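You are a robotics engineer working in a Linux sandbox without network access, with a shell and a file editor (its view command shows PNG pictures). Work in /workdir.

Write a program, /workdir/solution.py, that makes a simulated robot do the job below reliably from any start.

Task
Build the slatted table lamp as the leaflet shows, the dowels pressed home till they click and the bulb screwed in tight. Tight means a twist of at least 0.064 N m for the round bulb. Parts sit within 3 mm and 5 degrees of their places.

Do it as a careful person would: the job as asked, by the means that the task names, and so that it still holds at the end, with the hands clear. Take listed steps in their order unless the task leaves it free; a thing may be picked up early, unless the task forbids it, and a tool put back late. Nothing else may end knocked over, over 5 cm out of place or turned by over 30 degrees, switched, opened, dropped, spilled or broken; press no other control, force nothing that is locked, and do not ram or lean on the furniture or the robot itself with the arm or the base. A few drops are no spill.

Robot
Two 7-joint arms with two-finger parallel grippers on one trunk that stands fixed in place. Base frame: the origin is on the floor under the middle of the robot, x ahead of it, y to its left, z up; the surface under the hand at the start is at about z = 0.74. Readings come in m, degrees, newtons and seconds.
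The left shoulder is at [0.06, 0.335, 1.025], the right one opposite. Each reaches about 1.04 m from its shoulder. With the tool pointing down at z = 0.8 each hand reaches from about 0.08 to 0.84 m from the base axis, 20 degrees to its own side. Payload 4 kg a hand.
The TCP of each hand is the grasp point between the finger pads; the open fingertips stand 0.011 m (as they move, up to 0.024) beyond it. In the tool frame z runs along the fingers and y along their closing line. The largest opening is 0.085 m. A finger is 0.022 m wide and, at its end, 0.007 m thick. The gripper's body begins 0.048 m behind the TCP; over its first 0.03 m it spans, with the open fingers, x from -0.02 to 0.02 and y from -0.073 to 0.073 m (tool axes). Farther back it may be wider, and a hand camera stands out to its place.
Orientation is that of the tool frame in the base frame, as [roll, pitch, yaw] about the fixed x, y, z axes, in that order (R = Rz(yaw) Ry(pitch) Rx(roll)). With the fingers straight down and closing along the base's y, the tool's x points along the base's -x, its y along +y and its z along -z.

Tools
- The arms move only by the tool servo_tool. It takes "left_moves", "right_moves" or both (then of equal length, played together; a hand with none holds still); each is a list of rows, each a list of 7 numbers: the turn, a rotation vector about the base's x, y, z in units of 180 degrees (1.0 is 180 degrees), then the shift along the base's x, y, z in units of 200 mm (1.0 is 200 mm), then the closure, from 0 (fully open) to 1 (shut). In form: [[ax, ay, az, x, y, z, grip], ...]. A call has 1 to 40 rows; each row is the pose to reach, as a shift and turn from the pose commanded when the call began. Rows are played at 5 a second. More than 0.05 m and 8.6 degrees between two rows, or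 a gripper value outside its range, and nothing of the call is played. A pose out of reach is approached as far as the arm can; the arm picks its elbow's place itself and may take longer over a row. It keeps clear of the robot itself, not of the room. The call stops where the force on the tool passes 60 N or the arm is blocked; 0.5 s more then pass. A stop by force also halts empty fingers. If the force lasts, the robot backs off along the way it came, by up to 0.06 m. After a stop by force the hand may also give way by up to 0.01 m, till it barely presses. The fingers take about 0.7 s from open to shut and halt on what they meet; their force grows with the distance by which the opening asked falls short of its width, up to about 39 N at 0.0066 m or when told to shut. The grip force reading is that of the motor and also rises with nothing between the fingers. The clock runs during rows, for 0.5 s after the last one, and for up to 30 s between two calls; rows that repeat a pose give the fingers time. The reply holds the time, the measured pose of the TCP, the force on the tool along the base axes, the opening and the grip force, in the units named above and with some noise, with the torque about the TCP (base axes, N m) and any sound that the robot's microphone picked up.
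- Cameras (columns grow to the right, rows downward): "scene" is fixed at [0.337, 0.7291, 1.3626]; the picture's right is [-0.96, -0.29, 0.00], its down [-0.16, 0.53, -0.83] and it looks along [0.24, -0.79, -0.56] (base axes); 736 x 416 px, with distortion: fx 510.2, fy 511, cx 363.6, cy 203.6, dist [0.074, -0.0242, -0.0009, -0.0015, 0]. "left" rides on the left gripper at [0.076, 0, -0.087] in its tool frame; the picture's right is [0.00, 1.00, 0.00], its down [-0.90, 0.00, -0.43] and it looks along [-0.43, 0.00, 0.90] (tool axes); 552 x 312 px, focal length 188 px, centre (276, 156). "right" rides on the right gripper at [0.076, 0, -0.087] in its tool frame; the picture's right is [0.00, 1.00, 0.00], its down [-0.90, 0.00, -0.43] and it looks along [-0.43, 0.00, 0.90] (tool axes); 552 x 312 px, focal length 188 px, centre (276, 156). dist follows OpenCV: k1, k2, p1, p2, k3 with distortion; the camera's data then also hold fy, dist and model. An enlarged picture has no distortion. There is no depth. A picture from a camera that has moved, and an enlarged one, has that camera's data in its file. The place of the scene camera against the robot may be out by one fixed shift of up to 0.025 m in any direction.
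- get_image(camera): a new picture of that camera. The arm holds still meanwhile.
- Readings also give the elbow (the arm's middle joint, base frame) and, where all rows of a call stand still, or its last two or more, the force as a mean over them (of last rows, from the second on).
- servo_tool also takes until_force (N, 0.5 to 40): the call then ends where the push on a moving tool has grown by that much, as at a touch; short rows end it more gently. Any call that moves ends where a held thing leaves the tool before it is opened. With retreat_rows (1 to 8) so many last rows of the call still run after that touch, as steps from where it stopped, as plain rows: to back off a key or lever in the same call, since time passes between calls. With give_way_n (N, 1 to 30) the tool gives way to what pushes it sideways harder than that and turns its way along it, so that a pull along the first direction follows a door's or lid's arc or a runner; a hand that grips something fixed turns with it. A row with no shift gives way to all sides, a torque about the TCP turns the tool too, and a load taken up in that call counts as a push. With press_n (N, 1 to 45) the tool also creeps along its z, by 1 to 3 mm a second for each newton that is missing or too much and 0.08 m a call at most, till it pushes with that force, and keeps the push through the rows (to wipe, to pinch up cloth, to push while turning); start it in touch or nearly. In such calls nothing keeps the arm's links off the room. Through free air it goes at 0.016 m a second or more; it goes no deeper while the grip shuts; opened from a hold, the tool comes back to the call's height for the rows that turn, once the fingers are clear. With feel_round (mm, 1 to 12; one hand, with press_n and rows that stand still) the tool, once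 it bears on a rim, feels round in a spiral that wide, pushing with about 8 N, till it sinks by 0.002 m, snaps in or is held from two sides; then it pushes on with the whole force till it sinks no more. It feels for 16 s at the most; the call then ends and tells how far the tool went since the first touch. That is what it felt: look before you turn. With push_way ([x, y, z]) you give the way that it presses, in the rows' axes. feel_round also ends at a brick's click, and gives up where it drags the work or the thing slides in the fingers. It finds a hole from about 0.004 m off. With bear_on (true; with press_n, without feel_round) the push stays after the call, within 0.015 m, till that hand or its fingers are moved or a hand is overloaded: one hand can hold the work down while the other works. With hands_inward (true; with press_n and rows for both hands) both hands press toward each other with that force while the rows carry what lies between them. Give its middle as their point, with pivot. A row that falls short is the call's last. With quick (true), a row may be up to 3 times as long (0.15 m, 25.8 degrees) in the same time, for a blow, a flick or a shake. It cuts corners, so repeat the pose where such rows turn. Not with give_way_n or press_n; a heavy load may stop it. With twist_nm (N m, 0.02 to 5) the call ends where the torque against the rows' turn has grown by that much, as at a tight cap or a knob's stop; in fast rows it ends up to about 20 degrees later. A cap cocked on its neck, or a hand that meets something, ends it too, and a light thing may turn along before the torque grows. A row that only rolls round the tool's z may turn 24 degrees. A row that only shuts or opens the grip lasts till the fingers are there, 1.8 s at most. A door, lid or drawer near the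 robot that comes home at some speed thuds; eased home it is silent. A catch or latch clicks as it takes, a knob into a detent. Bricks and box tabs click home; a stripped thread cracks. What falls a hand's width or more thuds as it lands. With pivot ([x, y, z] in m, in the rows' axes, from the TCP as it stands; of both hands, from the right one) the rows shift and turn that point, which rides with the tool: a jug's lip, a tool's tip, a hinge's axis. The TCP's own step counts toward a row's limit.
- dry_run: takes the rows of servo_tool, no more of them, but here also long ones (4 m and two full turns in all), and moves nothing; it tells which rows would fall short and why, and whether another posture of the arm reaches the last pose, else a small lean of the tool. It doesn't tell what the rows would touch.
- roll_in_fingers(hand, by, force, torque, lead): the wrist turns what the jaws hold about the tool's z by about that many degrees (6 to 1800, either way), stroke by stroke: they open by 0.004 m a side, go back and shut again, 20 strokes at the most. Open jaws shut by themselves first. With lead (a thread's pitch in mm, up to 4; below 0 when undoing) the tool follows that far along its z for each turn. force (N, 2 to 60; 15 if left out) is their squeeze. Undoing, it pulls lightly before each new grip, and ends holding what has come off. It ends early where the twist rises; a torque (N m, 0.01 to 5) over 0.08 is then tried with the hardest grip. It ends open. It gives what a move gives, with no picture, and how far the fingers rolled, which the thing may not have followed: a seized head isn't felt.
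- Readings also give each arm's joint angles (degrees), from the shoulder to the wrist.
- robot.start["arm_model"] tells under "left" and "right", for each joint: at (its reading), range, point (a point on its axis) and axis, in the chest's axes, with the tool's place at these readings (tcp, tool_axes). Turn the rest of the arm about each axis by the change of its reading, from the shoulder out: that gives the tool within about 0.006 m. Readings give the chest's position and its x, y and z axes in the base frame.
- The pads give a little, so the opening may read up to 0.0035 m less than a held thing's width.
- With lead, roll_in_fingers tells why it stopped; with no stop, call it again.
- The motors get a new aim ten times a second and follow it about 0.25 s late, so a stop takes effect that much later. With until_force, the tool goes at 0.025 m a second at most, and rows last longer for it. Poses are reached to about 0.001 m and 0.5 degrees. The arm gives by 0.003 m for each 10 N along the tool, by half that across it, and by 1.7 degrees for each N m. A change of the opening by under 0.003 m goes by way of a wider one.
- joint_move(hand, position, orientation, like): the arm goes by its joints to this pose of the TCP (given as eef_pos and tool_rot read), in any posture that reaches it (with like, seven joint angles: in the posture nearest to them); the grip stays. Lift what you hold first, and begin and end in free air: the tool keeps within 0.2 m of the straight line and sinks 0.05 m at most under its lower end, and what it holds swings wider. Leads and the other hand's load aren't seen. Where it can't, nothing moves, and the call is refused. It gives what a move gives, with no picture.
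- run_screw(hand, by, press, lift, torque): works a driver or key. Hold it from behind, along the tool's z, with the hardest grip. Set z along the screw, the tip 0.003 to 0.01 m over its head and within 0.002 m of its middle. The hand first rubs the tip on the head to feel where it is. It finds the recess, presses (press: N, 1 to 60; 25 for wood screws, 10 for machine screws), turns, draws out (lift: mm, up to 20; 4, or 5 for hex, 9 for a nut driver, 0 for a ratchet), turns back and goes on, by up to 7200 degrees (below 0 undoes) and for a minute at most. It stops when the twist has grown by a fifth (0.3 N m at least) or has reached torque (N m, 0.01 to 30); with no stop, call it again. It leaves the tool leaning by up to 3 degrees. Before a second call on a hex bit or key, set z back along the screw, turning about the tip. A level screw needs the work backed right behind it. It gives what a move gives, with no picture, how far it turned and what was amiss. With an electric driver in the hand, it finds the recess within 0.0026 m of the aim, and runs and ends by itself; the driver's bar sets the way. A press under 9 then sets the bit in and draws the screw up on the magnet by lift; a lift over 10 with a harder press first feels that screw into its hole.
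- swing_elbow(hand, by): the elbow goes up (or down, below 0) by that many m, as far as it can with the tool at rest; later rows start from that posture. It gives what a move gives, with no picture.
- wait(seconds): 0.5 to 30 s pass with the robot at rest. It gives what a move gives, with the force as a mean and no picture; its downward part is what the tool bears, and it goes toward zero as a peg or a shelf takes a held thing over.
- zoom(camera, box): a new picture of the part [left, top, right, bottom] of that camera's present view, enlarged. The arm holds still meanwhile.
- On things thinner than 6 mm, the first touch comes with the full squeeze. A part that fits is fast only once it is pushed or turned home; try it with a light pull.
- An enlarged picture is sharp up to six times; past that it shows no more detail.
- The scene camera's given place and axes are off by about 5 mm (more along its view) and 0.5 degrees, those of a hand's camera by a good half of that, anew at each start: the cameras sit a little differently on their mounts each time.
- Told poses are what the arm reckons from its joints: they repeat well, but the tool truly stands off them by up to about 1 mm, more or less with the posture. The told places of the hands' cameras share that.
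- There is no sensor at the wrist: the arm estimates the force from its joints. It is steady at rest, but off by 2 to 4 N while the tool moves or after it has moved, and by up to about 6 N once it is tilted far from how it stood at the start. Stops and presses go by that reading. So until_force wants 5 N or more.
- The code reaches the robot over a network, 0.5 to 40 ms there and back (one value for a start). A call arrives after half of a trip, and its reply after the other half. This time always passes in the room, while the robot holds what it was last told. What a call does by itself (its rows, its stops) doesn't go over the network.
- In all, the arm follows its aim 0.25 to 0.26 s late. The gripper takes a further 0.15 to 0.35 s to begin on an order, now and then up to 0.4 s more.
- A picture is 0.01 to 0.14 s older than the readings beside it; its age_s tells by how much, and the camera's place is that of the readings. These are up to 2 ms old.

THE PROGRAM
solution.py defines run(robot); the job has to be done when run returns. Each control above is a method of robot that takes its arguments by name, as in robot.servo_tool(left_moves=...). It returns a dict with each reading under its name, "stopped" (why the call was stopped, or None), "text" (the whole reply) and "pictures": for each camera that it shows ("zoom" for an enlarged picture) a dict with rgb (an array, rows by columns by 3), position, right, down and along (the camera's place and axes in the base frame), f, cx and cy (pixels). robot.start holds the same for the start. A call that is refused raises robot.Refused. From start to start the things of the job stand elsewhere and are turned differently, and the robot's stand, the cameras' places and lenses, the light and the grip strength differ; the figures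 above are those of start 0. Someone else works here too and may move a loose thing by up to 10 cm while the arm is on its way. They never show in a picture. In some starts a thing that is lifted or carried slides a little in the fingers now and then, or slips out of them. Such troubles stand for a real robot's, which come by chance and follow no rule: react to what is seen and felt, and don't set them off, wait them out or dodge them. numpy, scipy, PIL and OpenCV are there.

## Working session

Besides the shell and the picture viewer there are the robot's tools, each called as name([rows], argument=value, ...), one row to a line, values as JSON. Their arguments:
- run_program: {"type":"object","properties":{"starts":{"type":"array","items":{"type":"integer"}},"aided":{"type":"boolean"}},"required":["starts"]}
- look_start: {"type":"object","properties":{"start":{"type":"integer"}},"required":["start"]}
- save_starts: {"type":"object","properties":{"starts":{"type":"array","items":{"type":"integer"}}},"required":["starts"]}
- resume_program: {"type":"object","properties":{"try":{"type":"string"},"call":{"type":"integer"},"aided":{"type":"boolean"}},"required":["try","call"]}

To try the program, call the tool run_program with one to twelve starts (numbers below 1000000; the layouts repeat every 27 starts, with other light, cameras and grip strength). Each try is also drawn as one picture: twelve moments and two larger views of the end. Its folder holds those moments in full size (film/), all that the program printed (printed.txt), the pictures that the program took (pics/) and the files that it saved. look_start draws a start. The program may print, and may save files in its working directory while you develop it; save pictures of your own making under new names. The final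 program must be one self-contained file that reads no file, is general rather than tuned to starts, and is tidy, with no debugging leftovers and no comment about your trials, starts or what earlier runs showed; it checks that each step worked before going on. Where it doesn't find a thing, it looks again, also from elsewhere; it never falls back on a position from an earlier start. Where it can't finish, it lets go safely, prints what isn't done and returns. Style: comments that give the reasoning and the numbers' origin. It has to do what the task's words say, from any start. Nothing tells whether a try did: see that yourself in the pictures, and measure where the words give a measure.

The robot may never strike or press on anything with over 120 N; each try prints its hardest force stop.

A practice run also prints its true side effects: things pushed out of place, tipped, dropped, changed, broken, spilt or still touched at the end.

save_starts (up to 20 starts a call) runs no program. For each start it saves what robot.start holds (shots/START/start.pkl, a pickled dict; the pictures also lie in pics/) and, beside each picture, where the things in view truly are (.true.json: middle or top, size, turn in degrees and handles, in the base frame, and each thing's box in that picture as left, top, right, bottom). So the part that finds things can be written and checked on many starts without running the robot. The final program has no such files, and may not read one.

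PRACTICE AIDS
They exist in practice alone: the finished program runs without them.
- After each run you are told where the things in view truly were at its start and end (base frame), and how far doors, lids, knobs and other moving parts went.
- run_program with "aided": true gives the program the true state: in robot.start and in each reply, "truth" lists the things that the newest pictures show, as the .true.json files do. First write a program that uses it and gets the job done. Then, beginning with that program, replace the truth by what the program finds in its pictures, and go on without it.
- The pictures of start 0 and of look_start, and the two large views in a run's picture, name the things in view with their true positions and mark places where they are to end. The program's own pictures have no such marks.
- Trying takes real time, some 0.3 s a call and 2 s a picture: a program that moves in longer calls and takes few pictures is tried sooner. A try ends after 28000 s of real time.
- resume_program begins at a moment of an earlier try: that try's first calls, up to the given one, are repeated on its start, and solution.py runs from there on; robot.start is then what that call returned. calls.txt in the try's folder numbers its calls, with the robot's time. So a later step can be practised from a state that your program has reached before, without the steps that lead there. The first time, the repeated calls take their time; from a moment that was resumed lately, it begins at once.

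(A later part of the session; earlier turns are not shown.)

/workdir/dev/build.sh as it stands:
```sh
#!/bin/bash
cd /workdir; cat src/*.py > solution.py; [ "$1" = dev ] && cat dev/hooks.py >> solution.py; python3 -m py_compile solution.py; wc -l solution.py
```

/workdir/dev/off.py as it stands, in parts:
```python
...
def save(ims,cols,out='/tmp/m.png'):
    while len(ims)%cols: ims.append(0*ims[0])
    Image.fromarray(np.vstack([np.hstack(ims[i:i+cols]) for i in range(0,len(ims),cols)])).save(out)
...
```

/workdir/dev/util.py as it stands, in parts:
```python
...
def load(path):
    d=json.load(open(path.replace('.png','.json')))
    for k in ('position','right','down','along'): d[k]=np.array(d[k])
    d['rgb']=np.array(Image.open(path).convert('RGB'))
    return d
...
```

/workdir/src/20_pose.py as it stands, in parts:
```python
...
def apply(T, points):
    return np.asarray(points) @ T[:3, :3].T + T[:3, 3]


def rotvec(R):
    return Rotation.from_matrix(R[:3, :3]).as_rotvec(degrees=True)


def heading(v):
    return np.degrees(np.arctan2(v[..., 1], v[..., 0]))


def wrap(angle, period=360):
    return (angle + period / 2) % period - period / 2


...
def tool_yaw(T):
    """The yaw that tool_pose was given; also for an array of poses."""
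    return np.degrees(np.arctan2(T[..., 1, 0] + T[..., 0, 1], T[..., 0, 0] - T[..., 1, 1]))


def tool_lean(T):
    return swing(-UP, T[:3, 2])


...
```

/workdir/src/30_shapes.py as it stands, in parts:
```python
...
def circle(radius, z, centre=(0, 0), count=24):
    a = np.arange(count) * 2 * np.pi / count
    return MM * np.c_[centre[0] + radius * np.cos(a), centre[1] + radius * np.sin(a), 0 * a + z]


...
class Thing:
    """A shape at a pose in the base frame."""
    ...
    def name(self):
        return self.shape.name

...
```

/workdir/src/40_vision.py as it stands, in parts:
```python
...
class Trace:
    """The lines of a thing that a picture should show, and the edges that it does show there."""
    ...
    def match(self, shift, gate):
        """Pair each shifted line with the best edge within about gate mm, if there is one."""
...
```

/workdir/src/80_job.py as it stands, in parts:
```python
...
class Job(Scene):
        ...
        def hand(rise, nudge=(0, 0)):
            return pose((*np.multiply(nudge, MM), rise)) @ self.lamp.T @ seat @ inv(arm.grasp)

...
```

```bash
cd /workdir && cat src/80_job.py
```

```text
# ---------------------------------------------------------------- the job

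# The leaflet's steps: the part, its place on the base, and the height over the table (mm) at
# which its underside first meets the lamp: the base's top, the socket, the bulb, the dowels.
Step = namedtuple('Step', 'shape place entry')
STEPS = [Step(DOWEL, flat(x * MM, y * MM, 10 * MM), 26) for x, y in HOLES]
STEPS += [Step(BULB, flat(0, 0, 19 * MM), 56), Step(TUBE, flat(0, 0, 26 * MM), 91)]
for level in (26, 70):
    STEPS += [Step(LONG, flat(0, y * MM, level * MM), 140) for y in (-45, 45)]
    STEPS += [Step(SHORT, flat(x * MM, 0, (level + 22) * MM, 90), 140) for x in (-65, 65)]
STEPS += [Step(FRAME, flat(0, 0, 114 * MM), 140)]

# From 0.37 m up, a picture shows a strip of the table 0.34 m deep and about 0.6 m wide well.
STATIONS = [(0.45, 0.33), (0.78, 0.33), (0.78, 0.02), (0.45, 0.02),
            (0.45, -0.17), (0.78, -0.17), (0.78, -0.48), (0.45, -0.48)]
# The fingers come down this much wider than a part; the second is for tight places.
SPARES = (14 * MM, 8 * MM)
# Where a part doesn't enter, it is tried again beside the measured place (mm).
NUDGES = [(0, 0), (0, 0), (1.5, 0), (-1.5, 0), (0, 1.5), (0, -1.5)]
SURE = 0.62         # share of a thing's lines that lie on edges, at the least, where it really is
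THREAD = 9 * MM     # the bulb sinks by this as it is screwed in: 2.5 turns of a 3.6 mm thread
TRIES = 14


class Unfinished(Exception):
    """The job can't be taken further."""


class Scene:
    """What is where on the table, kept up to date with the hand cameras."""

    def __init__(self, robot):
        readings = dict(robot.start)
        self.arms = [Arm(robot, readings, name) for name in ('left', 'right')]
        self.arm = None                                 # the one at work; the other is parked
        self.things, self.clutter = [], np.zeros((0, 3))
        self.missing, self.last_seen = [BASE, RACK] + [step.shape for step in STEPS], {}

    def use(self, arm):
        if arm is not self.arm:
            for other in self.arms:
                if other is not arm:
                    other.park()
            self.arm = arm
        return arm

    def others(self, *these):
        return [t for t in self.things if t not in these and all(t is not arm.load for arm in self.arms)]

    def known(self, name):
        return [thing for thing in self.things if thing.name == name]

    def lose(self, thing):
        self.things.remove(thing)
        self.missing.append(thing.shape)
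        self.last_seen[thing.name] = thing.middle

    def adopt(self, pictures, clutter):
        for thing in discover(self.missing, pictures, self.others(), clutter):
            self.things.append(thing)
            self.missing.remove(thing.shape)

    def view(self, spot, height=0.37, yaw=0.0, arm=None):
        self.use(arm or self.arms[int(spot[1] < -0.08)]).look_at(spot, height, yaw)
        return self.arm.photo()

    def tour(self, stations, again=False):
        """Pictures from the stations; from other places and sides if they are taken again."""
        if again:
            return [self.view((x - 0.03, y + 0.06), 0.33, 45 * np.sign(-y - 0.02)) for x, y in stations]
        return [self.view(station) for station in stations]

    def survey(self):
        """Look over the whole table, and calibrate each camera on the base on the way."""
        pictures = []
        for arm, stations in zip(self.arms, (STATIONS[:4], STATIONS[4:])):
            self.use(arm).fingers(WIDE)
            views = self.tour(stations)
            for attempt in range(3):
                bases = discover([BASE], views, [], self.clutter)
                if bases and self.calibrate(arm, bases[0]):
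                    break
                views = [self.view(spot, 0.4 - 0.04 * attempt, 0, arm)
                         for spot in product((0.45, 0.7), (-0.12, 0.12))] + views[:4]
            else:
                raise Unfinished('the base was not found')
            pictures += views
        self.adopt(pictures, self.clutter)
        if self.missing:
            pictures = self.tour(STATIONS[::-1], again=True)
            self.adopt(pictures, self.clutter)
        self.clutter = map_clutter(pictures, self.things)

    def calibrate(self, arm, base):
        """Views from opposite sides show the camera's shift, from two heights its tilt."""
        easy, pictures = arm.easy_yaw(tool_pose(base.middle, 0)), []
        for twist, height in ((0, 0.42), (105, 0.28), (0, 0.28), (-105, 0.28)):
            arm.look_at(base.middle, height, easy + twist)
            pictures.append(arm.photo(base.corners))
        if calibrate(arm, pictures, base) > SURE:
            return True
        arm.mount = np.eye(4)
        return False

    def refresh(self):
        """Check a wide picture against what is known; tells whether anything has moved."""
        picture = self.arm.photo()
        moved = [t for t in self.others() if t.shape is not RACK and emptiness(t, picture) > 0.25]
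        for thing in moved:
            self.lose(thing)
        if self.missing:
            self.adopt([picture], self.clutter)
        return bool(moved)

    def find(self, name):
        """The known things of a name. If there is none, look where one was, then everywhere."""
        pictures = []
        for yaw in (0, 50, -50) if name in self.last_seen else ():
            if not self.known(name):
                pictures.append(self.view(self.last_seen[name], 0.36, yaw))
                self.adopt(pictures, self.clutter)
        for again in (False, True):
            if not self.known(name):
                pictures = self.tour(STATIONS, again)
                self.adopt(pictures, self.clutter)
        if not self.known(name):
            self.adopt(pictures, self.clutter[:0])      # it may have been taken for clutter
        if not self.known(name):
            raise Unfinished(f'no {name} was found')
        return self.known(name)

    @property
    def lamp(self):
        return self.find('base')[0]

    def measure(self, thing):
        """Fit a thing on the table anew to a close picture, or lose it."""
        picture = self.arm.photo(thing.corners)
        guesses = [thing]
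        if thing.shape in (LONG, SHORT) and abs(thing.T[2, 0]) < 0.5:
            rest = POSTURES[thing.name][int(upright(thing))][0]
            guesses.append(Thing(thing.shape, flat(*thing.middle[:2], TABLE, heading(thing.T[:3, 0])) @ rest))
        fits = [fit(guess, [picture], self.others(thing), sliding(guess), 12) for guess in guesses]
        best = int(fits[-1][1] > fits[0][1] + 0.05)
        shift, share, count = fits[best]
        before, thing.T = thing.corners, shift @ guesses[best].T
        if share < SURE or count < 20 or emptiness(thing, picture) > 0.14:
            self.lose(thing)
            raise Trouble(f'the {thing.name} is not where it was')
        if norm(thing.corners - before, axis=1).max() > 6 * MM:
            raise Trouble(f'the {thing.name} lies otherwise than planned for')

    def measure_load(self, picture):
        """Fit the held part to a picture: it can slide between the pads, and swing about them."""
        arm, held = self.arm, picture.in_front[1]
        for reach in (8, 30):
            shift, share, _ = fit(held, [picture], self.others(),
                                  freedoms(arm.T, 'xzYyXZ', held.shape.radius), reach)
            if share > SURE:
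                held.T = arm.load.T = shift @ held.T
                arm.grasp = inv(arm.T) @ held.T
                return
        raise Trouble(f'the {held.name} is not seen in the hand as it was gripped')

    def measure_lamp(self, picture, *new):
        """Fit the lamp to a picture; tells whether it is still there, and loses it if not."""
        lamp = self.lamp
        shift, share, count = fit(lamp, [picture], [*self.others(), *new], sliding(lamp), 12)
        if share < SURE or count < 40:
            self.lose(lamp)
            return False
        lamp.T = shift @ lamp.T
        return True


class Job(Scene):
    """The handling of the parts, step by step."""

    def __init__(self, robot):
        super().__init__(robot)
        self.done = 0               # how many of the STEPS
        self.fast = False           # whether the present step's dowel has clicked or bulb is tight
        self.site = None            # where the base is to stand, while it is being moved there
        self.origin = None          # where the load was picked up

    def plan(self, thing, goals, **limits):
        """A plan with room to spare, else a tight one, else one that doubts the clutter."""
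        for spare, clutter in ((SPARES[0], self.clutter), (SPARES[1], self.clutter), (SPARES[1], self.clutter[:0])):
            found = plan(self.arms, thing, goals, self.others(thing), clutter, spare, **limits)
            if found:
                return found
        return None

    def pick(self, plan):
        """Look at the part from above and again from close by, then take it and lift it."""
        arm, thing, grasp = self.use(plan.arm), plan.thing, plan.grasp
        arm.travel(backed(thing.T @ grasp.hand, 0.1))
        if self.refresh():
            raise Trouble('something has been moved')
        arm.fingers(grasp.width + plan.spare)
        for distance in (0.05, 0.0):
            self.measure(thing)
            if not arm.feel(backed(thing.T @ grasp.hand, distance)):
                raise Trouble(f'the hand met something on its way to the {thing.name}')
            arm.settle(backed(thing.T @ grasp.hand, distance))
        arm.fingers(0)
        if abs(arm.opening - grasp.width) > 4 * MM:
            arm.fingers(grasp.width + plan.spare)
            raise Trouble(f'the fingers missed the {thing.name}')
        self.origin = thing.T
        arm.load, arm.grasp, arm.width = thing, grasp.held, arm.opening
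        arm.glide(raised(arm.T, 0.03))

    def release(self):
        self.arm.let_go()
        self.arm.glide(backed(self.arm.T, 0.05))

    def put_down(self, goal):
        """Set the load down on the table (or back in the rack) by feel."""
        arm, thing = self.arm, self.arm.load
        arm.travel(goal @ inv(arm.grasp))
        self.refresh()
        self.measure_load(arm.photo(thing.corners))
        if not room_for(Thing(thing.shape, goal), self.others(), self.clutter[:0]):
            raise Trouble(f'the place for the {thing.name} is taken')
        if arm.feel(raised(goal, 0.03) @ inv(arm.grasp)):
            arm.settle(raised(goal, 0.03) @ inv(arm.grasp))
            arm.feel(raised(goal, -1.5 * MM) @ inv(arm.grasp), step=2.5 * MM)
        if (thing.T - goal)[2, 3] > 5 * MM:
            raise Trouble(f'the {thing.name} did not come down to the table')
        self.release()
        thing.T = goal

    def free_spots(self, thing):
        """Three places within easy reach where a thing can be gripped again from any side."""
        spots = np.array(list(product(np.arange(0.38, 0.67, 0.02), np.arange(-0.5, 0.41, 0.02))))
        planned = [Thing(BASE, self.site)] if self.site is not None else []
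        taken = np.vstack([self.clutter] + [other.skin for other in self.others(thing) + planned])
        room = cKDTree(taken[:, :2]).query(spots)[0] - thing.shape.radius
        cost = (norm(spots - thing.middle[:2], axis=1) + norm(spots - (0.45, 0), axis=1)
                + 30 * np.maximum(0.05 - room, 0))
        return spots[cost.argsort()[:3]]

    def relocate(self, thing):
        """Bring a part to a free spot, and nearer to the posture that it has in the lamp.

        A hand can lean by 45 degrees to either side, so one move can tip a part up or lay it
        down. A slat on its side is stood on its end, to be gripped by its other two faces next.
        """
        rests, any_yaw = [], range(0, 360, 30)
        if thing.shape in (LONG, SHORT) and abs(thing.T[2, 1]) > 0.9:
            rests.append((lying(thing.shape, 'y', 90), any_yaw))
        elif thing.shape is not DOWEL:
            rests.append((np.eye(4), any_yaw))
        if not upright(thing):
            # Failing that, it is laid with its top towards the robot, where it is easiest to tip.
            rests.append((POSTURES[thing.name][1][0], (150, 180, 210)))
        for rest, yaws in rests:
            found = self.plan(thing, [flat(*spot, TABLE, yaw) @ rest
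                                      for spot in self.free_spots(thing) for yaw in yaws])
            if found:
                self.pick(found)
                return self.put_down(found.goal)
        raise Unfinished(f'there is no way to grip the {thing.name}')

    def recover(self):
        """After trouble: put back what is held, or note that it fell, and lift the hand clear."""
        for arm in self.arms:
            thing = arm.load
            if thing and arm.opening > arm.width - 5 * MM:
                with suppress(Trouble):
                    self.use(arm)
                    self.put_down(self.origin)
            if arm.load:
                with suppress(Trouble):
                    arm.feel(pose((0, 0, TABLE - thing.corners[:, 2].min())) @ arm.T)
                arm.let_go()
                self.lose(thing)
        with suppress(Trouble):
            self.arm.glide(backed(self.arm.T, 0.02))
            self.arm.glide(self.arm.lifted(self.arm.T, SAFE))

    def persist(self, action):
        """Repeat an action till it tells that it is done."""
        for _ in range(TRIES):
            try:
                if action():
                    return
            except Trouble as trouble:
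                print(f'Trying again: {trouble}.')
                self.recover()
        raise Unfinished('a step kept failing')

    # Step 1: the base

    def crowd(self, site):
        """The things that would lie too near a lamp on this site to be gripped beside it.

        The hand is 69 mm wide to each side at the lamp's height, and the lamp's side stands
        11 mm within its base; the bulb and the shade are gripped early, and higher up.
        """
        def distance(points):
            return norm(np.maximum(np.abs(apply(inv(site), points)[:, :2]) - (0.088, 0.068), 0), axis=1).min()

        return [t for t in self.others(self.lamp) if distance(t.skin) < (0.025 if t.shape in ROUND else 0.045)]

    def choose_site(self):
        """The place for the base that takes the fewest moves, among those that both arms reach.

        With the fingers straight down over the dowels a hand reaches 0.70 m from its shoulder,
        and the lamp's farthest grip lies 0.08 m from its middle.
        """
        def cost(site):
            reach = max(norm(site[:2, 3] - arm.shoulder[:2]) for arm in self.arms)
            crowd = self.crowd(site) if reach < 0.615 else None
            if crowd is None or any(thing.shape in (RACK, DOWEL) for thing in crowd):
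                return np.inf
            way = norm((site - now)[:2, 3]) + abs(wrap(heading(site[:3, 0]) - heading(now[:3, 0]), 180)) / 900
            return len(crowd) + 1.2 * (site is not now) + way + reach

        now = self.lamp.T
        return min([now] + [flat(x, y, TABLE, yaw) for x, y, yaw in product(
            np.arange(0.4, 0.59, 0.02), np.arange(-0.1, 0.11, 0.02), range(0, 180, 15))], key=cost)

    def place_base(self):
        """One move towards a base that stands free on its site; tells whether it does."""
        base = self.lamp
        if self.site is None:
            self.site = self.choose_site()
        crowd = self.crowd(self.site)
        if crowd:
            self.relocate(crowd[0])
        elif norm((base.T - self.site)[:2, 3]) > 0.01 or abs(base.T[:3, 0] @ self.site[:3, 1]) > 0.1:
            found = self.plan(base, [self.site, self.site @ turned('z', 180)], lean=25)
            if not found:
                raise Unfinished('there is no way to grip the base')
            self.pick(found)
            self.put_down(found.goal)
        else:
            self.site = None
        return self.site is None

    # The other steps

    def bring(self, step):
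        """Take a part to its place if one can go there straight, else move one to where it can."""
        lamp = self.lamp
        seat = raised(step.place, THREAD if step.shape is BULB else 0)
        goals = [lamp.T @ seat @ turned('z', yaw) for yaw in range(0, 360, 15 if step.shape in ROUND else 180)]
        # Slats slide down the dowels by themselves; from under 60 mm they do so without a knock.
        limits = dict(rise=step.entry * MM - seat[2, 3] + 0.02, drop=0.0 if step.shape in ROUND else 0.06)
        parts = sorted(self.find(step.shape.name), key=lambda part: norm(part.middle - lamp.middle))
        for part in parts:
            found = self.plan(part, goals, lean=22 if upright(part) or part.shape is not DOWEL else 58, **limits)
            if found:
                seat = inv(lamp.T) @ found.goal
                self.pick(found)
                return self.insert(step, seat, limits['drop'])
        return self.relocate(parts[0])

    def sight(self):
        """Measure the load and the lamp in one picture, so that the camera's errors cancel."""
        lamp = self.lamp
        picture = self.arm.photo(np.vstack([lamp.corners, self.arm.load.corners]))
        self.measure_load(picture)
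        return self.measure_lamp(picture)

    def insert(self, step, seat, most_drop):
        """Lower the load onto its seat, a pose in the lamp's frame, and let go of it there."""
        arm, part = self.arm, self.arm.load
        entry = step.entry * MM - step.place[2, 3] - (THREAD if step.shape is BULB else 0)

        def hand(rise, nudge=(0, 0)):
            return pose((*np.multiply(nudge, MM), rise)) @ self.lamp.T @ seat @ inv(arm.grasp)

        for nudge in NUDGES:
            above = hand(entry + 0.02)
            self.use(arm).travel(above)
            if not (self.sight() and arm.feel(hand(entry + 5 * MM)) and self.sight()):
                continue
            drop = least_drop(hand(0), arm.width, self.others(), most_drop + 5 * MM)
            if drop is None:
                raise Trouble(f'the {part.name} has slid too far in the fingers')
            arm.settle(hand(entry + 5 * MM, nudge))
            # 8 mm down, a part is past the chamfers, so it is in its hole or over its dowels.
            if arm.feel(hand(max(entry - 8 * MM, drop), nudge), step=2 * MM):
                break
        else:
            raise Trouble(f'the {part.name} does not enter')
        if step.shape is DOWEL:
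            self.press(hand(0))
        else:
            arm.feel(hand(drop - 1 * MM), force=2 * TOUCH, step=3 * MM)
        self.release()
        self.lose(part)

    def press(self, seated):
        """Press a dowel till it clicks, at 10 to 12 N; the arm gives 3 mm for each 10 N."""
        self.arm.heard = ''
        self.arm.feel(raised(seated, -8 * MM), force=20, step=2 * MM)
        self.fast = 'snap' in self.arm.heard or 'click' in self.arm.heard

    def inspect(self, step):
        """How far a step's part stands above its place, or None if it isn't on the lamp."""
        for _ in range(3):
            lamp, arm = self.lamp, self.arm
            part = Thing(step.shape, lamp.T @ step.place)
            arm.travel(tool_pose((*part.middle[:2], SAFE + 0.04), tool_yaw(arm.T)))
            picture = arm.photo(np.vstack([lamp.corners, part.corners]))
            if self.measure_lamp(picture, part):
                part.T = lamp.T @ step.place
                shift, share, count = fit(part, [picture], self.others(), freedoms(part.T, 'z', 1), 20)
                return shift[2, 3] if share > SURE and count > 15 else None
        raise Trouble('the lamp is not seen well')

    def screw_in(self, proud):
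        """Turn the bulb till the twist reaches 0.1 N m, well over the 0.064 N m asked for."""
        arm = self.arm
        globe = self.lamp.T[:3, 3] + UP * (0.071 + proud)
        hand = tool_pose(globe + 5 * MM * UP, arm.easy_yaw(tool_pose(globe, 0)))
        arm.travel(backed(hand, 0.06))
        arm.fingers(0.04 + SPARES[0])
        if not self.measure_lamp(arm.photo(self.lamp.corners), Thing(BULB, pose(globe - 0.052 * UP))):
            raise Trouble('the lamp has been moved')
        hand[:2, 3] = self.lamp.T[:2, 3]
        if not arm.feel(hand):
            raise Trouble('the hand met something on its way to the bulb')
        arm.settle(hand)
        reply = arm.call('roll_in_fingers', hand=arm.name, by=1200, force=15, torque=0.1, lead=3.6)
        self.fast = 'rose to the torque' in reply['text']
        arm.fingers(0.04 + SPARES[0])
        arm.glide(backed(arm.T, 0.05))

    def push_home(self, step, proud):
        """Press on a part that stands proud with the shut fingertips."""
        arm = self.arm
        part = Thing(step.shape, self.lamp.T @ step.place)
        spot = apply(part.T, MM * np.array(GRIPS[part.name][0][0]) + X * 0.026 * (step.shape is TUBE))
        along = heading(part.T[:3, 1 if step.shape is not FRAME else 0])
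        easy = arm.easy_yaw(tool_pose(spot, 0))
        hand = tool_pose((*spot[:2], part.corners[:, 2].max() + fingertip(0)), easy + wrap(along - easy, 180))
        arm.travel(raised(hand, proud + 0.02))
        arm.fingers(0)
        arm.feel(raised(hand, proud + 3 * MM))
        if step.shape is DOWEL:
            self.press(hand)
        else:
            arm.feel(hand, force=2 * TOUCH, step=2 * MM)
        arm.glide(backed(arm.T, 0.03))

    def advance(self):
        """One move towards the next step's part in its place; tells whether it is there."""
        step = STEPS[self.done]
        proud = self.inspect(step) if step.shape in self.missing else None
        if proud is None:
            self.fast = step.shape not in (DOWEL, BULB)
            self.bring(step)
        elif abs(proud) < 2.5 * MM and self.fast:
            self.missing.remove(step.shape)
            self.lamp.shape = self.lamp.shape.plus(step.shape, step.place)
            self.done += 1
            return True
        elif step.shape is BULB:
            self.screw_in(proud)
        else:
            self.push_home(step, proud)
        return False

    def build(self):
        self.survey()
        self.persist(self.place_base)
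        while self.done < len(STEPS):
            self.persist(self.advance)


def run(robot):
    job = Job(robot)
    try:
        job.build()
        print('The lamp is built.')
    except (Unfinished, Trouble, robot.Refused) as reason:
        left = ', '.join(step.shape.name for step in STEPS[job.done:])
        print(f'Stopped, because {reason}. Not fitted: {left}.')
        with suppress(Unfinished, Trouble, robot.Refused):
            job.recover()
    for arm in job.arms:
        with suppress(Trouble, robot.Refused):
            arm.park()
```

```bash
cd /workdir && ls dev runs /tmp/*.py /tmp/*.pkl; cat /tmp/p.py; cat dev/off.py; cat dev/pr.sh; python3 -c "
import json,glob
f=sorted(glob.glob('shots/10/pics/*scene*.true.json'))[0]
d=json.load(open(f)); print(json.dumps(d)[:1800])"
```

```text
/tmp/a.py
/tmp/b.py
/tmp/c.py
/tmp/cal27.pkl
/tmp/cal28.pkl
/tmp/cal29.pkl
/tmp/cal30.pkl
/tmp/cal31.pkl
/tmp/cal32.pkl
/tmp/cal33.pkl
/tmp/cal34.pkl
/tmp/cal35.pkl
/tmp/cal36.pkl
/tmp/cal37.pkl
/tmp/cal38.pkl
/tmp/m.py
/tmp/p.py
/tmp/r.py
/tmp/side.py
/tmp/survey.py
/tmp/v.py
/tmp/worlds.pkl

dev:
build.sh
lib0.py
mont.py
off.py
pr.sh
util.py

runs:
002_start0
003_start0
004_start13
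005_start13
006_start13
007_start27
007_start28
007_start29
007_start30
007_start31
007_start32
007_start33
007_start34
007_start35
007_start36
007_start37
007_start38
008_start7
exec(open('/workdir/dev/off.py').read())
W=pickle.load(open('/tmp/worlds.pkl','rb')); SH={s.name:s for s in (BASE,RACK,FRAME,TUBE,BULB,DOWEL,LONG,SHORT)}
class R: start=pickle.load(open('/workdir/shots/0/start.pkl','rb'))
def desc(p):
    a=p.thing.T@p.grasp.hand; b=p.goal@inv(p.grasp.held)
    return f"{p.arm.name[0]}{p.thing.name[:2]}{norm(tool_lean(a)):.0f}/{norm(tool_lean(b)):.0f}"+('T' if p.spare<0.01 else '')
class J(Job):
    def pick(s,p): s.p=p; s.log.append(desc(p))
    def put_down(s,g): s.p.thing.T=g; s.log[-1]='MOVE:'+s.log[-1]
    def insert(s,step,seat,md):
        d=least_drop(s.lamp.T@seat@inv(s.p.grasp.held),s.p.grasp.width,s.others(s.p.thing),md)
        if d: s.log[-1]+=f"d{d*1000:.0f}"
        s.lose(s.p.thing); s.fast=True
    def inspect(s,step): return 0
for s in (range(27,39) if len(sys.argv)<2 else map(int,sys.argv[1:])):
    t0=time.time(); j=J(R); j.log=[]; j.things=[Thing(SH[n],T) for n,T in W[s][0]]; j.clutter=W[s][1]; j.missing=[]
    try:
        j.persist(j.place_base)
        while j.done<15: j.persist(j.advance)
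    except Unfinished as e: j.log.append('FAIL '+str(e))
    print(s,round(time.time()-t0),j.lamp.T[:2,3].round(2),' '.join(j.log))
# offline helpers
import glob, pickle, time, sys
exec(''.join(open(f).read() for f in sorted(glob.glob('/workdir/src/*.py'))))
from PIL import Image
np.set_printoptions(precision=4,suppress=True,linewidth=200)
class FA:
    def __init__(s): s.mount=np.eye(4)
NAMES={'lamp base':BASE,'tube shade':TUBE,'round bulb':BULB,'long slat':LONG,'short slat':SHORT,'lamp frame':FRAME,'beech dowel':DOWEL}
def survey(s):
    S=pickle.load(open(f'/workdir/runs/007_start{s}/survey.pkl','rb')); A={'left':FA(),'right':FA()}
    P=[Picture(e['pic'],A[e['hand']],[hand_at(e['T'],min(e['w'],0.085))]) for e in S]
    tr={}
    for e in S:
        for t in e['truth'] or []:
            if t['name'] in NAMES: tr[(t['name'],tuple(t['centre']))]=Thing(NAMES[t['name']],flat(*t['centre'][:2],t['foot_top_z'][0],t['yaw']))
    return P,list(tr.values()),A
def draw(p,things,scale=2,others=(),hand=False):
    im=cv2.resize(np.uint8(p.rgb),None,fx=scale,fy=scale,interpolation=cv2.INTER_CUBIC)
    for t in things:
        tr=Trace(t,p,[o for o in [*things,*others,*p.in_front] if o is not t])
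        if len(tr.lines)==0: continue
        tr.match(np.eye(4),0.8)
        for q,f in zip(tr.pixels,tr.found): cv2.circle(im,np.int32(((q+0.5)*scale-0.5)*16),14,(0,0,255) if f else (255,0,0),-1,cv2.LINE_AA,4)
    if hand:
        h=p.in_front[0]
        for c in h.shape.solids[:7]:
            w=apply(h.T,c); H=ConvexHull(w); seg=chop(w[np.vstack([H.simplices[:,:2],H.simplices[:,1:],H.simplices[:,::2]])],0.002).reshape(-1,3)
            seg=seg[apply(inv(p.T),seg)[:,2]>0.01]
            if len(seg): cv2.polylines(im,[cv2.convexHull(np.int32((p.project(seg)+0.5)*scale))],True,(255,255,0),1)
    return im
def save(ims,cols,out='/tmp/m.png'):
    while len(ims)%cols: ims.append(0*ims[0])
    Image.fromarray(np.vstack([np.hstack(ims[i:i+cols]) for i in range(0,len(ims),cols)])).save(out)
def calib_truth(P,T,A):
    mount=freedoms(np.eye(4),'xyzXYZ',0.57)
    for n,a in A.items():
        PP=[p for p in P if p.arm is a]; num=np.zeros(6)
        G=[t for t in T if t.shape in(BASE,LONG,SHORT,FRAME)]
        trs=[]
        for p in PP:
            for t in G:
                tr=Trace(t,p,[o for o in T+p.in_front if o is not t])
                if len(tr.lines)>40: trs.append((tr,fit(t,[p],T,sliding(t),8)[0]))
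        for g in (1.5,1.0):
            for tr,M in trs: tr.match(M if g>1.2 else np.eye(4),g)
            num=least_squares(lambda n:np.concatenate([n]+[t.misfit(np.eye(4),t.picture.told@mount(n)) for t,_ in trs]),num,loss='soft_l1',f_scale=2).x
            a.mount=mount(num)
        a.num=num
def csurvey(s):
    P,T,A=survey(s); f=f'/tmp/cal{s}.pkl'
    try: M=pickle.load(open(f,'rb'))
    except Exception: calib_truth(P,T,A); M={n:a.mount for n,a in A.items()}; pickle.dump(M,open(f,'wb')); print(s,[a.num.round(1) for a in A.values()])
    for n in A: A[n].mount=M[n]
    return P,T,A
#!/bin/bash
sed -e 's/stopped in row \([0-9]*\) ([a-z]* hand): the force on the tool changed[^]["]*/UF\1/g' $1/printed.txt | cut -c1-${2:-260}
{"time_s": 0.0, "things": [{"name": "lamp base", "centre": [0.712, 0.026, 0.768], "size": [0.176, 0.136, 0.056], "yaw": 2.0, "tilt": 0, "foot_top_z": [0.74, 0.796], "box": [364, 169, 442, 223]}, {"name": "tube shade", "centre": [0.47, 0.17, 0.792], "size": [0.056, 0.056, 0.104], "yaw": -98.0, "tilt": 0, "foot_top_z": [0.74, 0.844], "box": [289, 161, 313, 203]}, {"name": "long slat", "centre": [0.41, 0.32, 0.751], "size": [0.164, 0.024, 0.022], "yaw": -79.0, "tilt": 0, "foot_top_z": [0.74, 0.762], "box": [248, 154, 284, 189]}, {"name": "long slat", "centre": [0.558, 0.225, 0.751], "size": [0.164, 0.024, 0.022], "yaw": -72.0, "tilt": 0, "foot_top_z": [0.74, 0.762], "box": [302, 158, 345, 190]}, {"name": "short slat", "centre": [0.505, -0.144, 0.751], "size": [0.124, 0.024, 0.022], "yaw": -82.0, "tilt": 0, "foot_top_z": [0.74, 0.762], "box": [350, 244, 390, 288]}, {"name": "short slat", "centre": [0.419, 0.04, 0.751], "size": [0.124, 0.024, 0.022], "yaw": -89.0, "tilt": 0, "foot_top_z": [0.74, 0.762], "box": [290, 210, 320, 249]}, {"name": "long slat",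 "centre": [0.653, 0.231, 0.751], "size": [0.164, 0.024, 0.022], "yaw": -94.0, "tilt": 0, "foot_top_z": [0.74, 0.762], "box": [339, 146, 364, 182]}, {"name": "long slat", "centre": [0.72, 0.268, 0.751], "size": [0.164, 0.024, 0.022], "yaw": 88.0, "tilt": 0, "foot_top_z": [0.74, 0.762], "box": [356, 137, 378, 168]}, {"name": "short slat", "centre": [0.54, -0.395, 0.751], "size": [0.124, 0.024, 0.022], "yaw": -158.0, "tilt": 0, "foot_top_z": [0.74, 0.762], "box": [427, 320, 471, 382]}, {"name": "short slat", "centre": [0.62, -0.103, 0.751], "size": [0.124, 0.024, 0.022], "yaw": -169.0, "tilt": 0, "foot_top_z": [0.74, 0.762], "box": [379, 220, 421, 254]}, {"name": "lamp frame", "centre": [0.729, -0.324, 0.749], "size": [0.164, 0
```

```bash
cd /workdir && cat > /tmp/q.py <<'E'
exec(open('/workdir/dev/off.py').read())
W=pickle.load(open('/tmp/worlds.pkl','rb')); SH={s.name:s for s in (BASE,RACK,FRAME,TUBE,BULB,DOWEL,LONG,SHORT)}
import matplotlib; matplotlib.use('Agg'); import matplotlib.pyplot as plt
fig,ax=plt.subplots(3,4,figsize=(20,11))
for a,s in zip(ax.flat,range(27,39)):
    for n,T in W[s][0]:
        t=Thing(SH[n],T)
        for c in t.shape.solids:
            p=apply(T,c)[:,:2]; h=ConvexHull(p); a.fill(-p[h.vertices,1],p[h.vertices,0],alpha=.6,color='gray' if n=='rack' else 'C1')
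    c=W[s][1]; a.plot(-c[:,1],c[:,0],'k.',ms=1); a.set_aspect('equal'); a.set_title(s); a.set_xlim(-.62,.72); a.set_ylim(.25,1.0)
plt.tight_layout(); plt.savefig('/tmp/m.png',dpi=80)
E
python3 /tmp/q.py
```

```text
Traceback (most recent call last):
  File "/tmp/q.py", line 3, in <module>
    import matplotlib; matplotlib.use('Agg'); import matplotlib.pyplot as plt
    ^^^^^^^^^^^^^^^^^
ModuleNotFoundError: No module named 'matplotlib'
```

View /tmp/m.png

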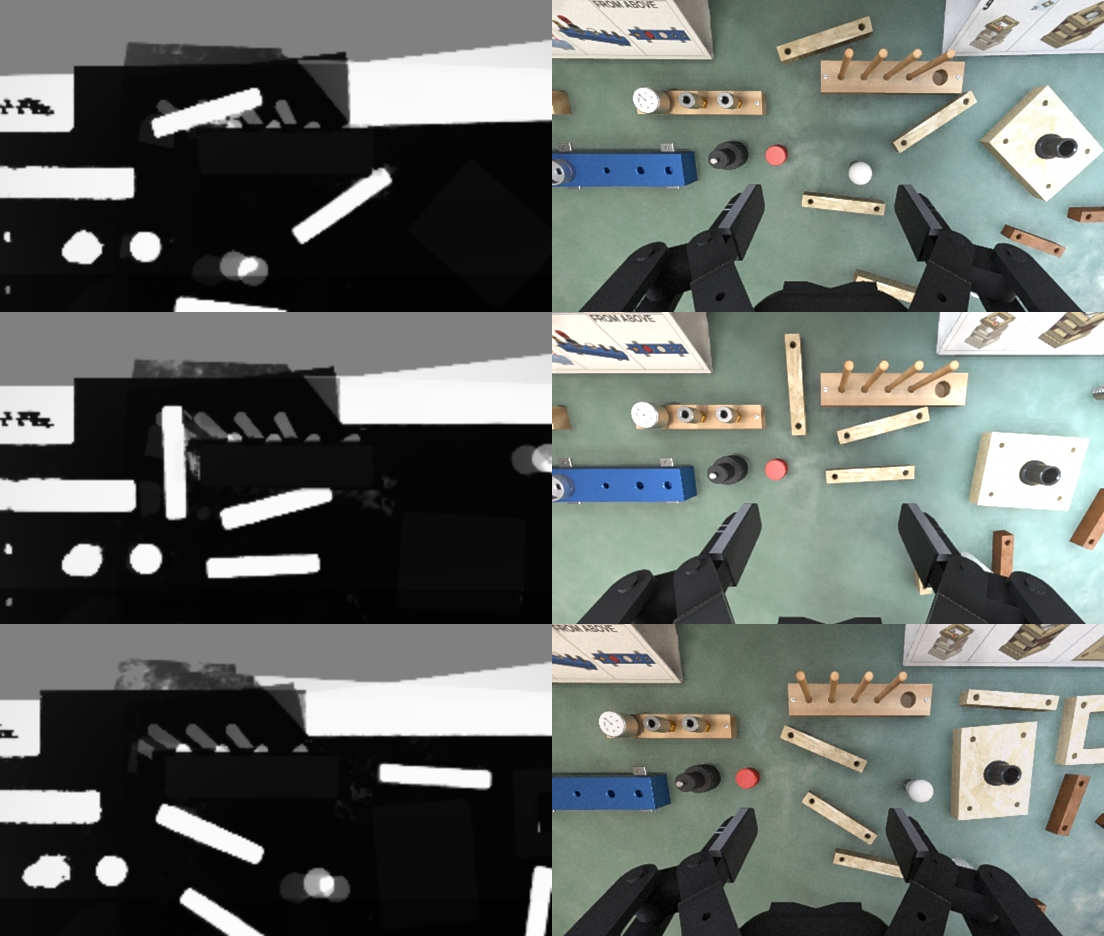

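```bash
cd /workdir && cat > /tmp/q.py <<'E'
exec(open('/workdir/dev/off.py').read())
W=pickle.load(open('/tmp/worlds.pkl','rb')); SH={s.name:s for s in (BASE,RACK,FRAME,TUBE,BULB,DOWEL,LONG,SHORT)}
ims=[]; k=380
px=lambda p: np.int32(np.c_[(0.62-p[:,1])*k,(1.0-p[:,0])*k]*16)
for s in range(27,39):
    im=np.full((int(.74*k),int(1.34*k),3),255,np.uint8)
    for q in px(W[s][1])//16: cv2.circle(im,tuple(map(int,q)),1,(150,150,150),-1)
    for n,T in W[s][0]:
        for c in SH[n].solids:
            cv2.polylines(im,[cv2.convexHull(px(apply(T,c)))],True,(0,0,200) if n=='rack' else (160,60,0),1,cv2.LINE_AA,4)
    cv2.putText(im,str(s),(5,270),0,.6,(0,0,0)); im[-1]=0; im[:,-1]=0; ims.append(im)
save(ims,3)
for n,T in W[37][0]: print(n,T[:3,3].round(3),round(heading(T[:3,0])))
E
python3 /tmp/q.py
```

```text
base [0.712 0.026 0.74 ] 2
tube shade [0.47 0.17 0.74] -98
long slat [0.41 0.32 0.74] -79
long slat [0.558 0.225 0.74 ] -72
short slat [ 0.505 -0.144  0.74 ] -82
short slat [0.419 0.04  0.74 ] -89
long slat [0.653 0.231 0.74 ] -94
long slat [0.72  0.268 0.74 ] 88
short slat [ 0.54  -0.395  0.74 ] -158
short slat [ 0.62  -0.103  0.74 ] -169
frame [ 0.729 -0.324  0.74 ] -109
dowel [0.77  0.33  0.746] 180
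dowel [0.77  0.29  0.746] 180
dowel [0.77  0.25  0.746] 180
dowel [0.77  0.21  0.746] 180
bulb [ 0.686 -0.184  0.74 ] 92
rack [0.77 0.24 0.74] 90
```

View /tmp/m.png

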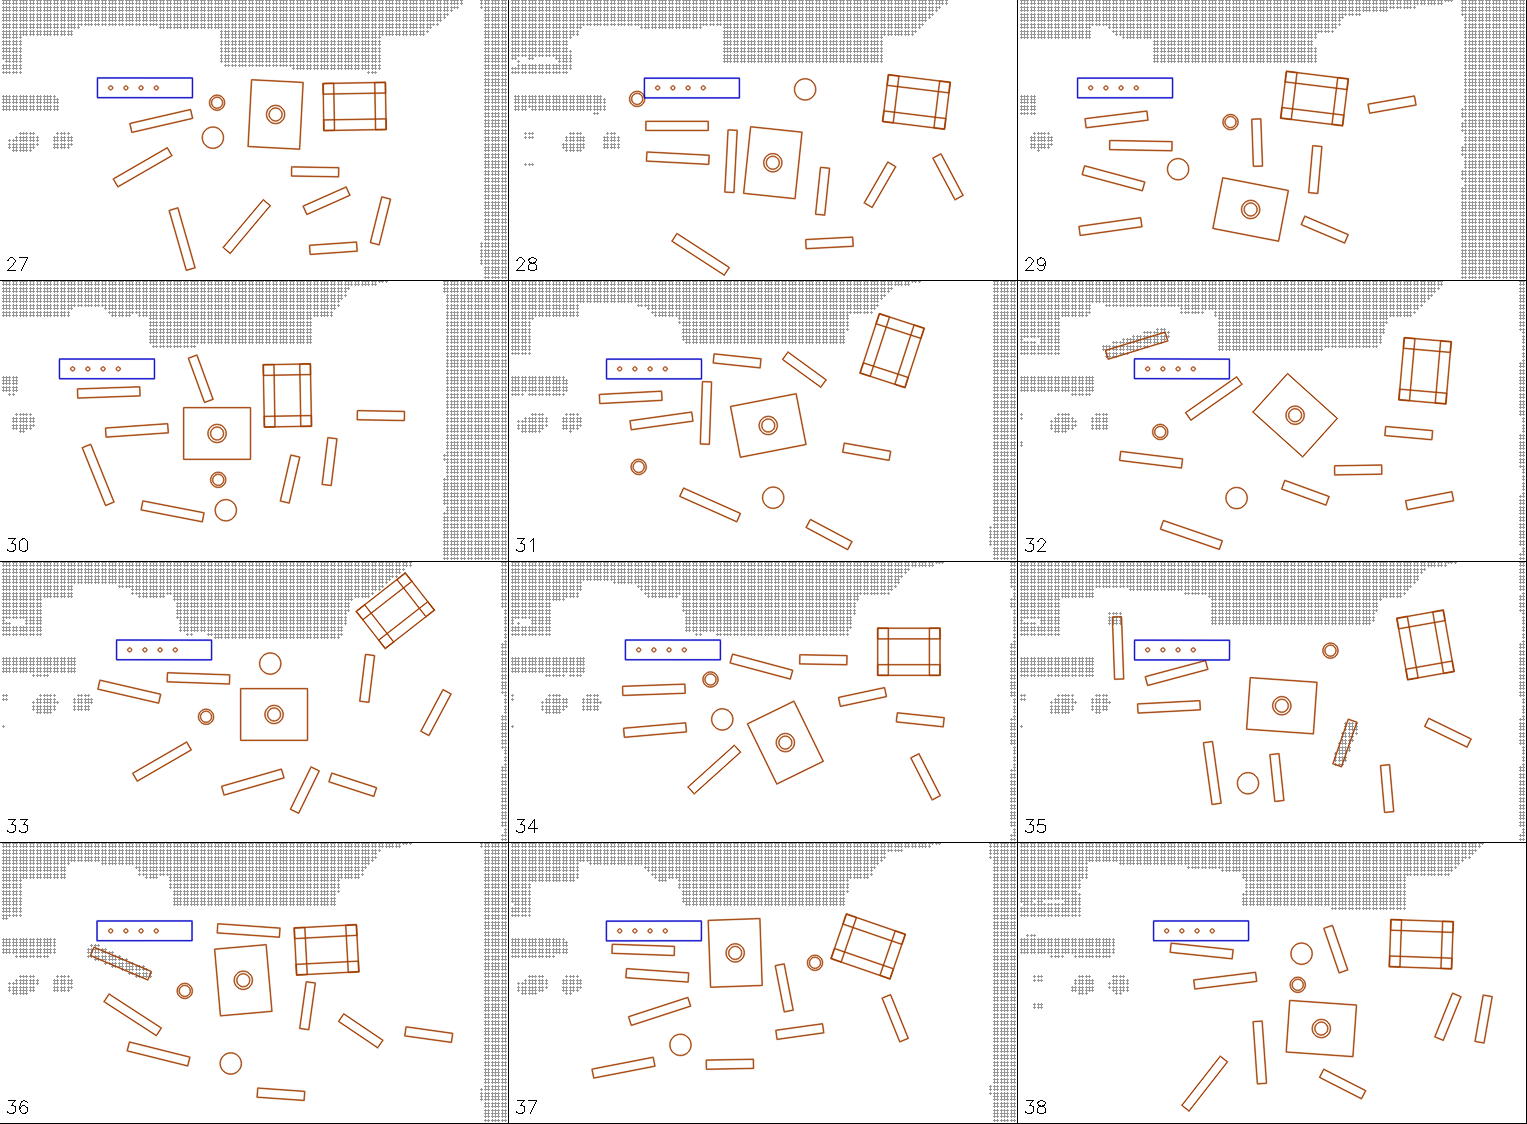

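```bash
cd /workdir && cat > dev/hooks.py <<'E'


# ======================================================= DEV HOOKS (not part of the final file)
import time as _time, traceback as _tb, sys as _sys, pickle as _pk
_LOG = open('log.txt', 'w', buffering=1)
_S = dict(n=0, t=0.0, truth=None, depth=0, pic=0, job=None)
_TN = {'base': 'lamp base', 'bulb': 'round bulb', 'frame': 'lamp frame', 'dowel': 'beech dowel'}
np.set_printoptions(precision=1, suppress=True, linewidth=200)


def _log(*a):
    print(f"{_S['n']:4d} {_S['t']:6.1f} " + ' ' * _S['depth'], *a, file=_LOG)


class _Robot:
    def __init__(s, r):
        s.r, s.start, s.Refused = r, r.start, r.Refused

    def __getattr__(s, tool):
        def f(**k):
            rep = getattr(s.r, tool)(**k)
            _S['n'] += 1
            _S['t'] = rep.get('t', _S['t'])
            if rep.get('truth') and rep.get('pictures'):
                _S['truth'] = rep['truth']
            if rep.get('pictures'):
                _S['pic'] += 1
            heard = [l for l in rep['text'].splitlines() if l.startswith('heard')]
            if tool in ('servo_tool', 'roll_in_fingers'):
                h = k.get('hand') or ('left' if 'left_moves' in k else 'right')
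                rows = len(k.get(h + '_moves', []))
                _log(f". {h[0]}{rows}{'u%g' % k['until_force'] if 'until_force' in k else ''}", np.array(rep[h + '_eef_pos']) * 1000,
                     np.array(rep[h + '_tool_rot']).round(), 'F', np.array(rep[h + '_contact_force']), 'w%.1f' % (1000 * rep[h + '_grip_width']),
                     'j7 %.0f' % rep[h + '_joint angles'][6], ('STOP ' + str(rep['stopped'])[:150]) if rep['stopped'] else '', *heard)
                if tool != 'servo_tool' or (rep['stopped'] and 'changed' not in str(rep['stopped'])):
                    _log('TEXT', [l for l in rep['text'].splitlines() if not l.startswith(('left_', 'right_', 'chest', 't:'))])
            elif heard:
                _log(*heard)
            return rep
        return f


def _err(thing):
    if not _S['truth']:
        return ''
    ts = [t for t in _S['truth'] if t['name'] == _TN.get(thing.name, thing.name)]
    if not ts:
        return 'no truth'
    mid = apply(thing.T, (0, 0, 0.028)) if thing.name == 'base' else thing.middle
    t = min(ts, key=lambda t: norm(t['centre'] - mid))
    tilt = np.degrees(np.arccos(min(1, abs(thing.T[2, 2]))))
    return f"err {(mid - t['centre']) * 1000}" + ('' if thing.shape in ROUND else f" yaw {wrap(heading(thing.T[:3, 0]) - t['yaw'], 180):.1f}") + f" tilt {tilt:.1f}/{t['tilt']}"


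def _draw(p, things, others, name):
    k = 1100 / p.size[0]
    im = cv2.resize(np.uint8(p.rgb), None, fx=k, fy=k, interpolation=cv2.INTER_CUBIC)
    for t in things:
        tr = Trace(t, p, others)
        if len(tr.lines):
            tr.match(np.eye(4), 0.8)
            for q, f in zip(tr.pixels, tr.found):
                cv2.circle(im, np.int32(((q + 0.5) * k - 0.5) * 16), 22, (0, 0, 255) if f else (255, 0, 0), -1, cv2.LINE_AA, 4)
    cv2.imwrite(name, im[..., ::-1], [cv2.IMWRITE_JPEG_QUALITY, 80])


_fit0 = fit


def fit(thing, pictures, others, motion, reach):
    r = _fit0(thing, pictures, others, motion, reach)
    who = _sys._getframe(1).f_code.co_name
    who = _sys._getframe(2).f_code.co_name if who == '<listcomp>' else who
    if who not in ('judge', 'calibrate'):
        new = Thing(thing.shape, r[0] @ thing.T)
        _log(f"FIT {who} {thing.name} share {r[1]:.2f} n {r[2]} moved {(new.middle - thing.middle) * 1000} {rotvec(r[0])}", _err(new))
        p = pictures[0]
        keep = p.in_front
        p.in_front = [t for t in keep if t is not thing]
        _draw(p, [new], [o for o in others if o is not thing], f"f{_S['n']:04d}_{who}_{thing.name.split()[0]}.jpg")
        p.in_front = keep
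    return r


_cal0 = calibrate


def calibrate(arm, pictures, thing):
    r = _cal0(arm, pictures, thing)
    _log(f'CAL {arm.name} share {r:.2f}', arm.mount[:3, 3] * 1000, rotvec(arm.mount).round(2).tolist(), _err(thing))
    return r


_disc0 = discover


def discover(shapes, pictures, known, clutter):
    t0 = _time.process_time()
    r = _disc0(shapes, pictures, known, clutter)
    _log(f'DISC {len(shapes)} wanted {len(pictures)} pics {_time.process_time() - t0:.1f}s:', *[f'{t.name}{(t.middle * 1000).round().astype(int)}' for t in r])
    return r


def _desc(a):
    if isinstance(a, Plan):
        p, q = a.thing.T @ a.grasp.hand, a.goal @ inv(a.grasp.held)
        return f"{a.arm.name} {a.thing.name} at {a.thing.middle * 1000} grip {a.grasp.hand[:3, 3] * 1000} lean {norm(tool_lean(p)):.0f}/{norm(tool_lean(q)):.0f} yaw {tool_yaw(p):.0f}/{tool_yaw(q):.0f} spare {a.spare * 1000:.0f}"
    if isinstance(a, Thing):
        return f'{a.name}{(a.middle * 1000).round()}'
    if isinstance(a, Step):
        return f'{a.shape.name}'
    if isinstance(a, np.ndarray) and a.shape == (4, 4):
        return f'{a[:3, 3] * 1000}y{heading(a[:3, 0]):.0f}'
    if isinstance(a, (float, np.floating)):
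        return f'{a:.4f}'
    return str(a) if isinstance(a, (str, bool, int, np.bool_, type(None))) else '_'


def _wrap(cls, name):
    f0 = getattr(cls, name, None)
    if f0 is None:
        return

    def f(self, *a, **k):
        _log('>', name, *map(_desc, a))
        _S['depth'] += 1
        t0 = _time.process_time()
        try:
            r = f0(self, *a, **k)
        except Exception as e:
            if not hasattr(e, 'told'):
                e.told = 1
                _log('!!', type(e).__name__, e)
            raise
        finally:
            _S['depth'] -= 1
        if r is not None:
            _log('<', name, _desc(r), f'cpu {_time.process_time() - t0:.1f}')
        return r
    setattr(cls, name, f)


for _n in 'survey lose pick put_down relocate recover choose_site bring insert press inspect screw_in push_home release shove'.split():
    _wrap(Job, _n)
_adv0 = Job.advance


def _adv(self):
    if _S.get('done') != self.done:
        _S['done'] = self.done
        _log(f'===== STEP {self.done} {STEPS[self.done].shape.name}')
        _pk.dump(dict(things=[(t.name, t.T) for t in self.things], clutter=self.clutter, missing=[s.name for s in self.missing], done=self.done,
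                      mounts=[a.mount for a in self.arms], n=_S['n'], arm=self.arm.name, closure=[a.closure for a in self.arms]), open(f'state{self.done}.pkl', 'wb'))
    return _adv0(self)


Job.advance = _adv
_run0 = run


def run(robot):
    t0 = _time.time()
    try:
        _run0(_Robot(robot))
    except Exception:
        _log(_tb.format_exc())
        print(_tb.format_exc()[-600:])
    print(f"calls {_S['n']} pics {_S['pic']} t {_S['t']:.0f} real {_time.time() - t0:.0f} cpu {_time.process_time():.0f}")
E
bash dev/build.sh dev
```

```text
1554 solution.py
```

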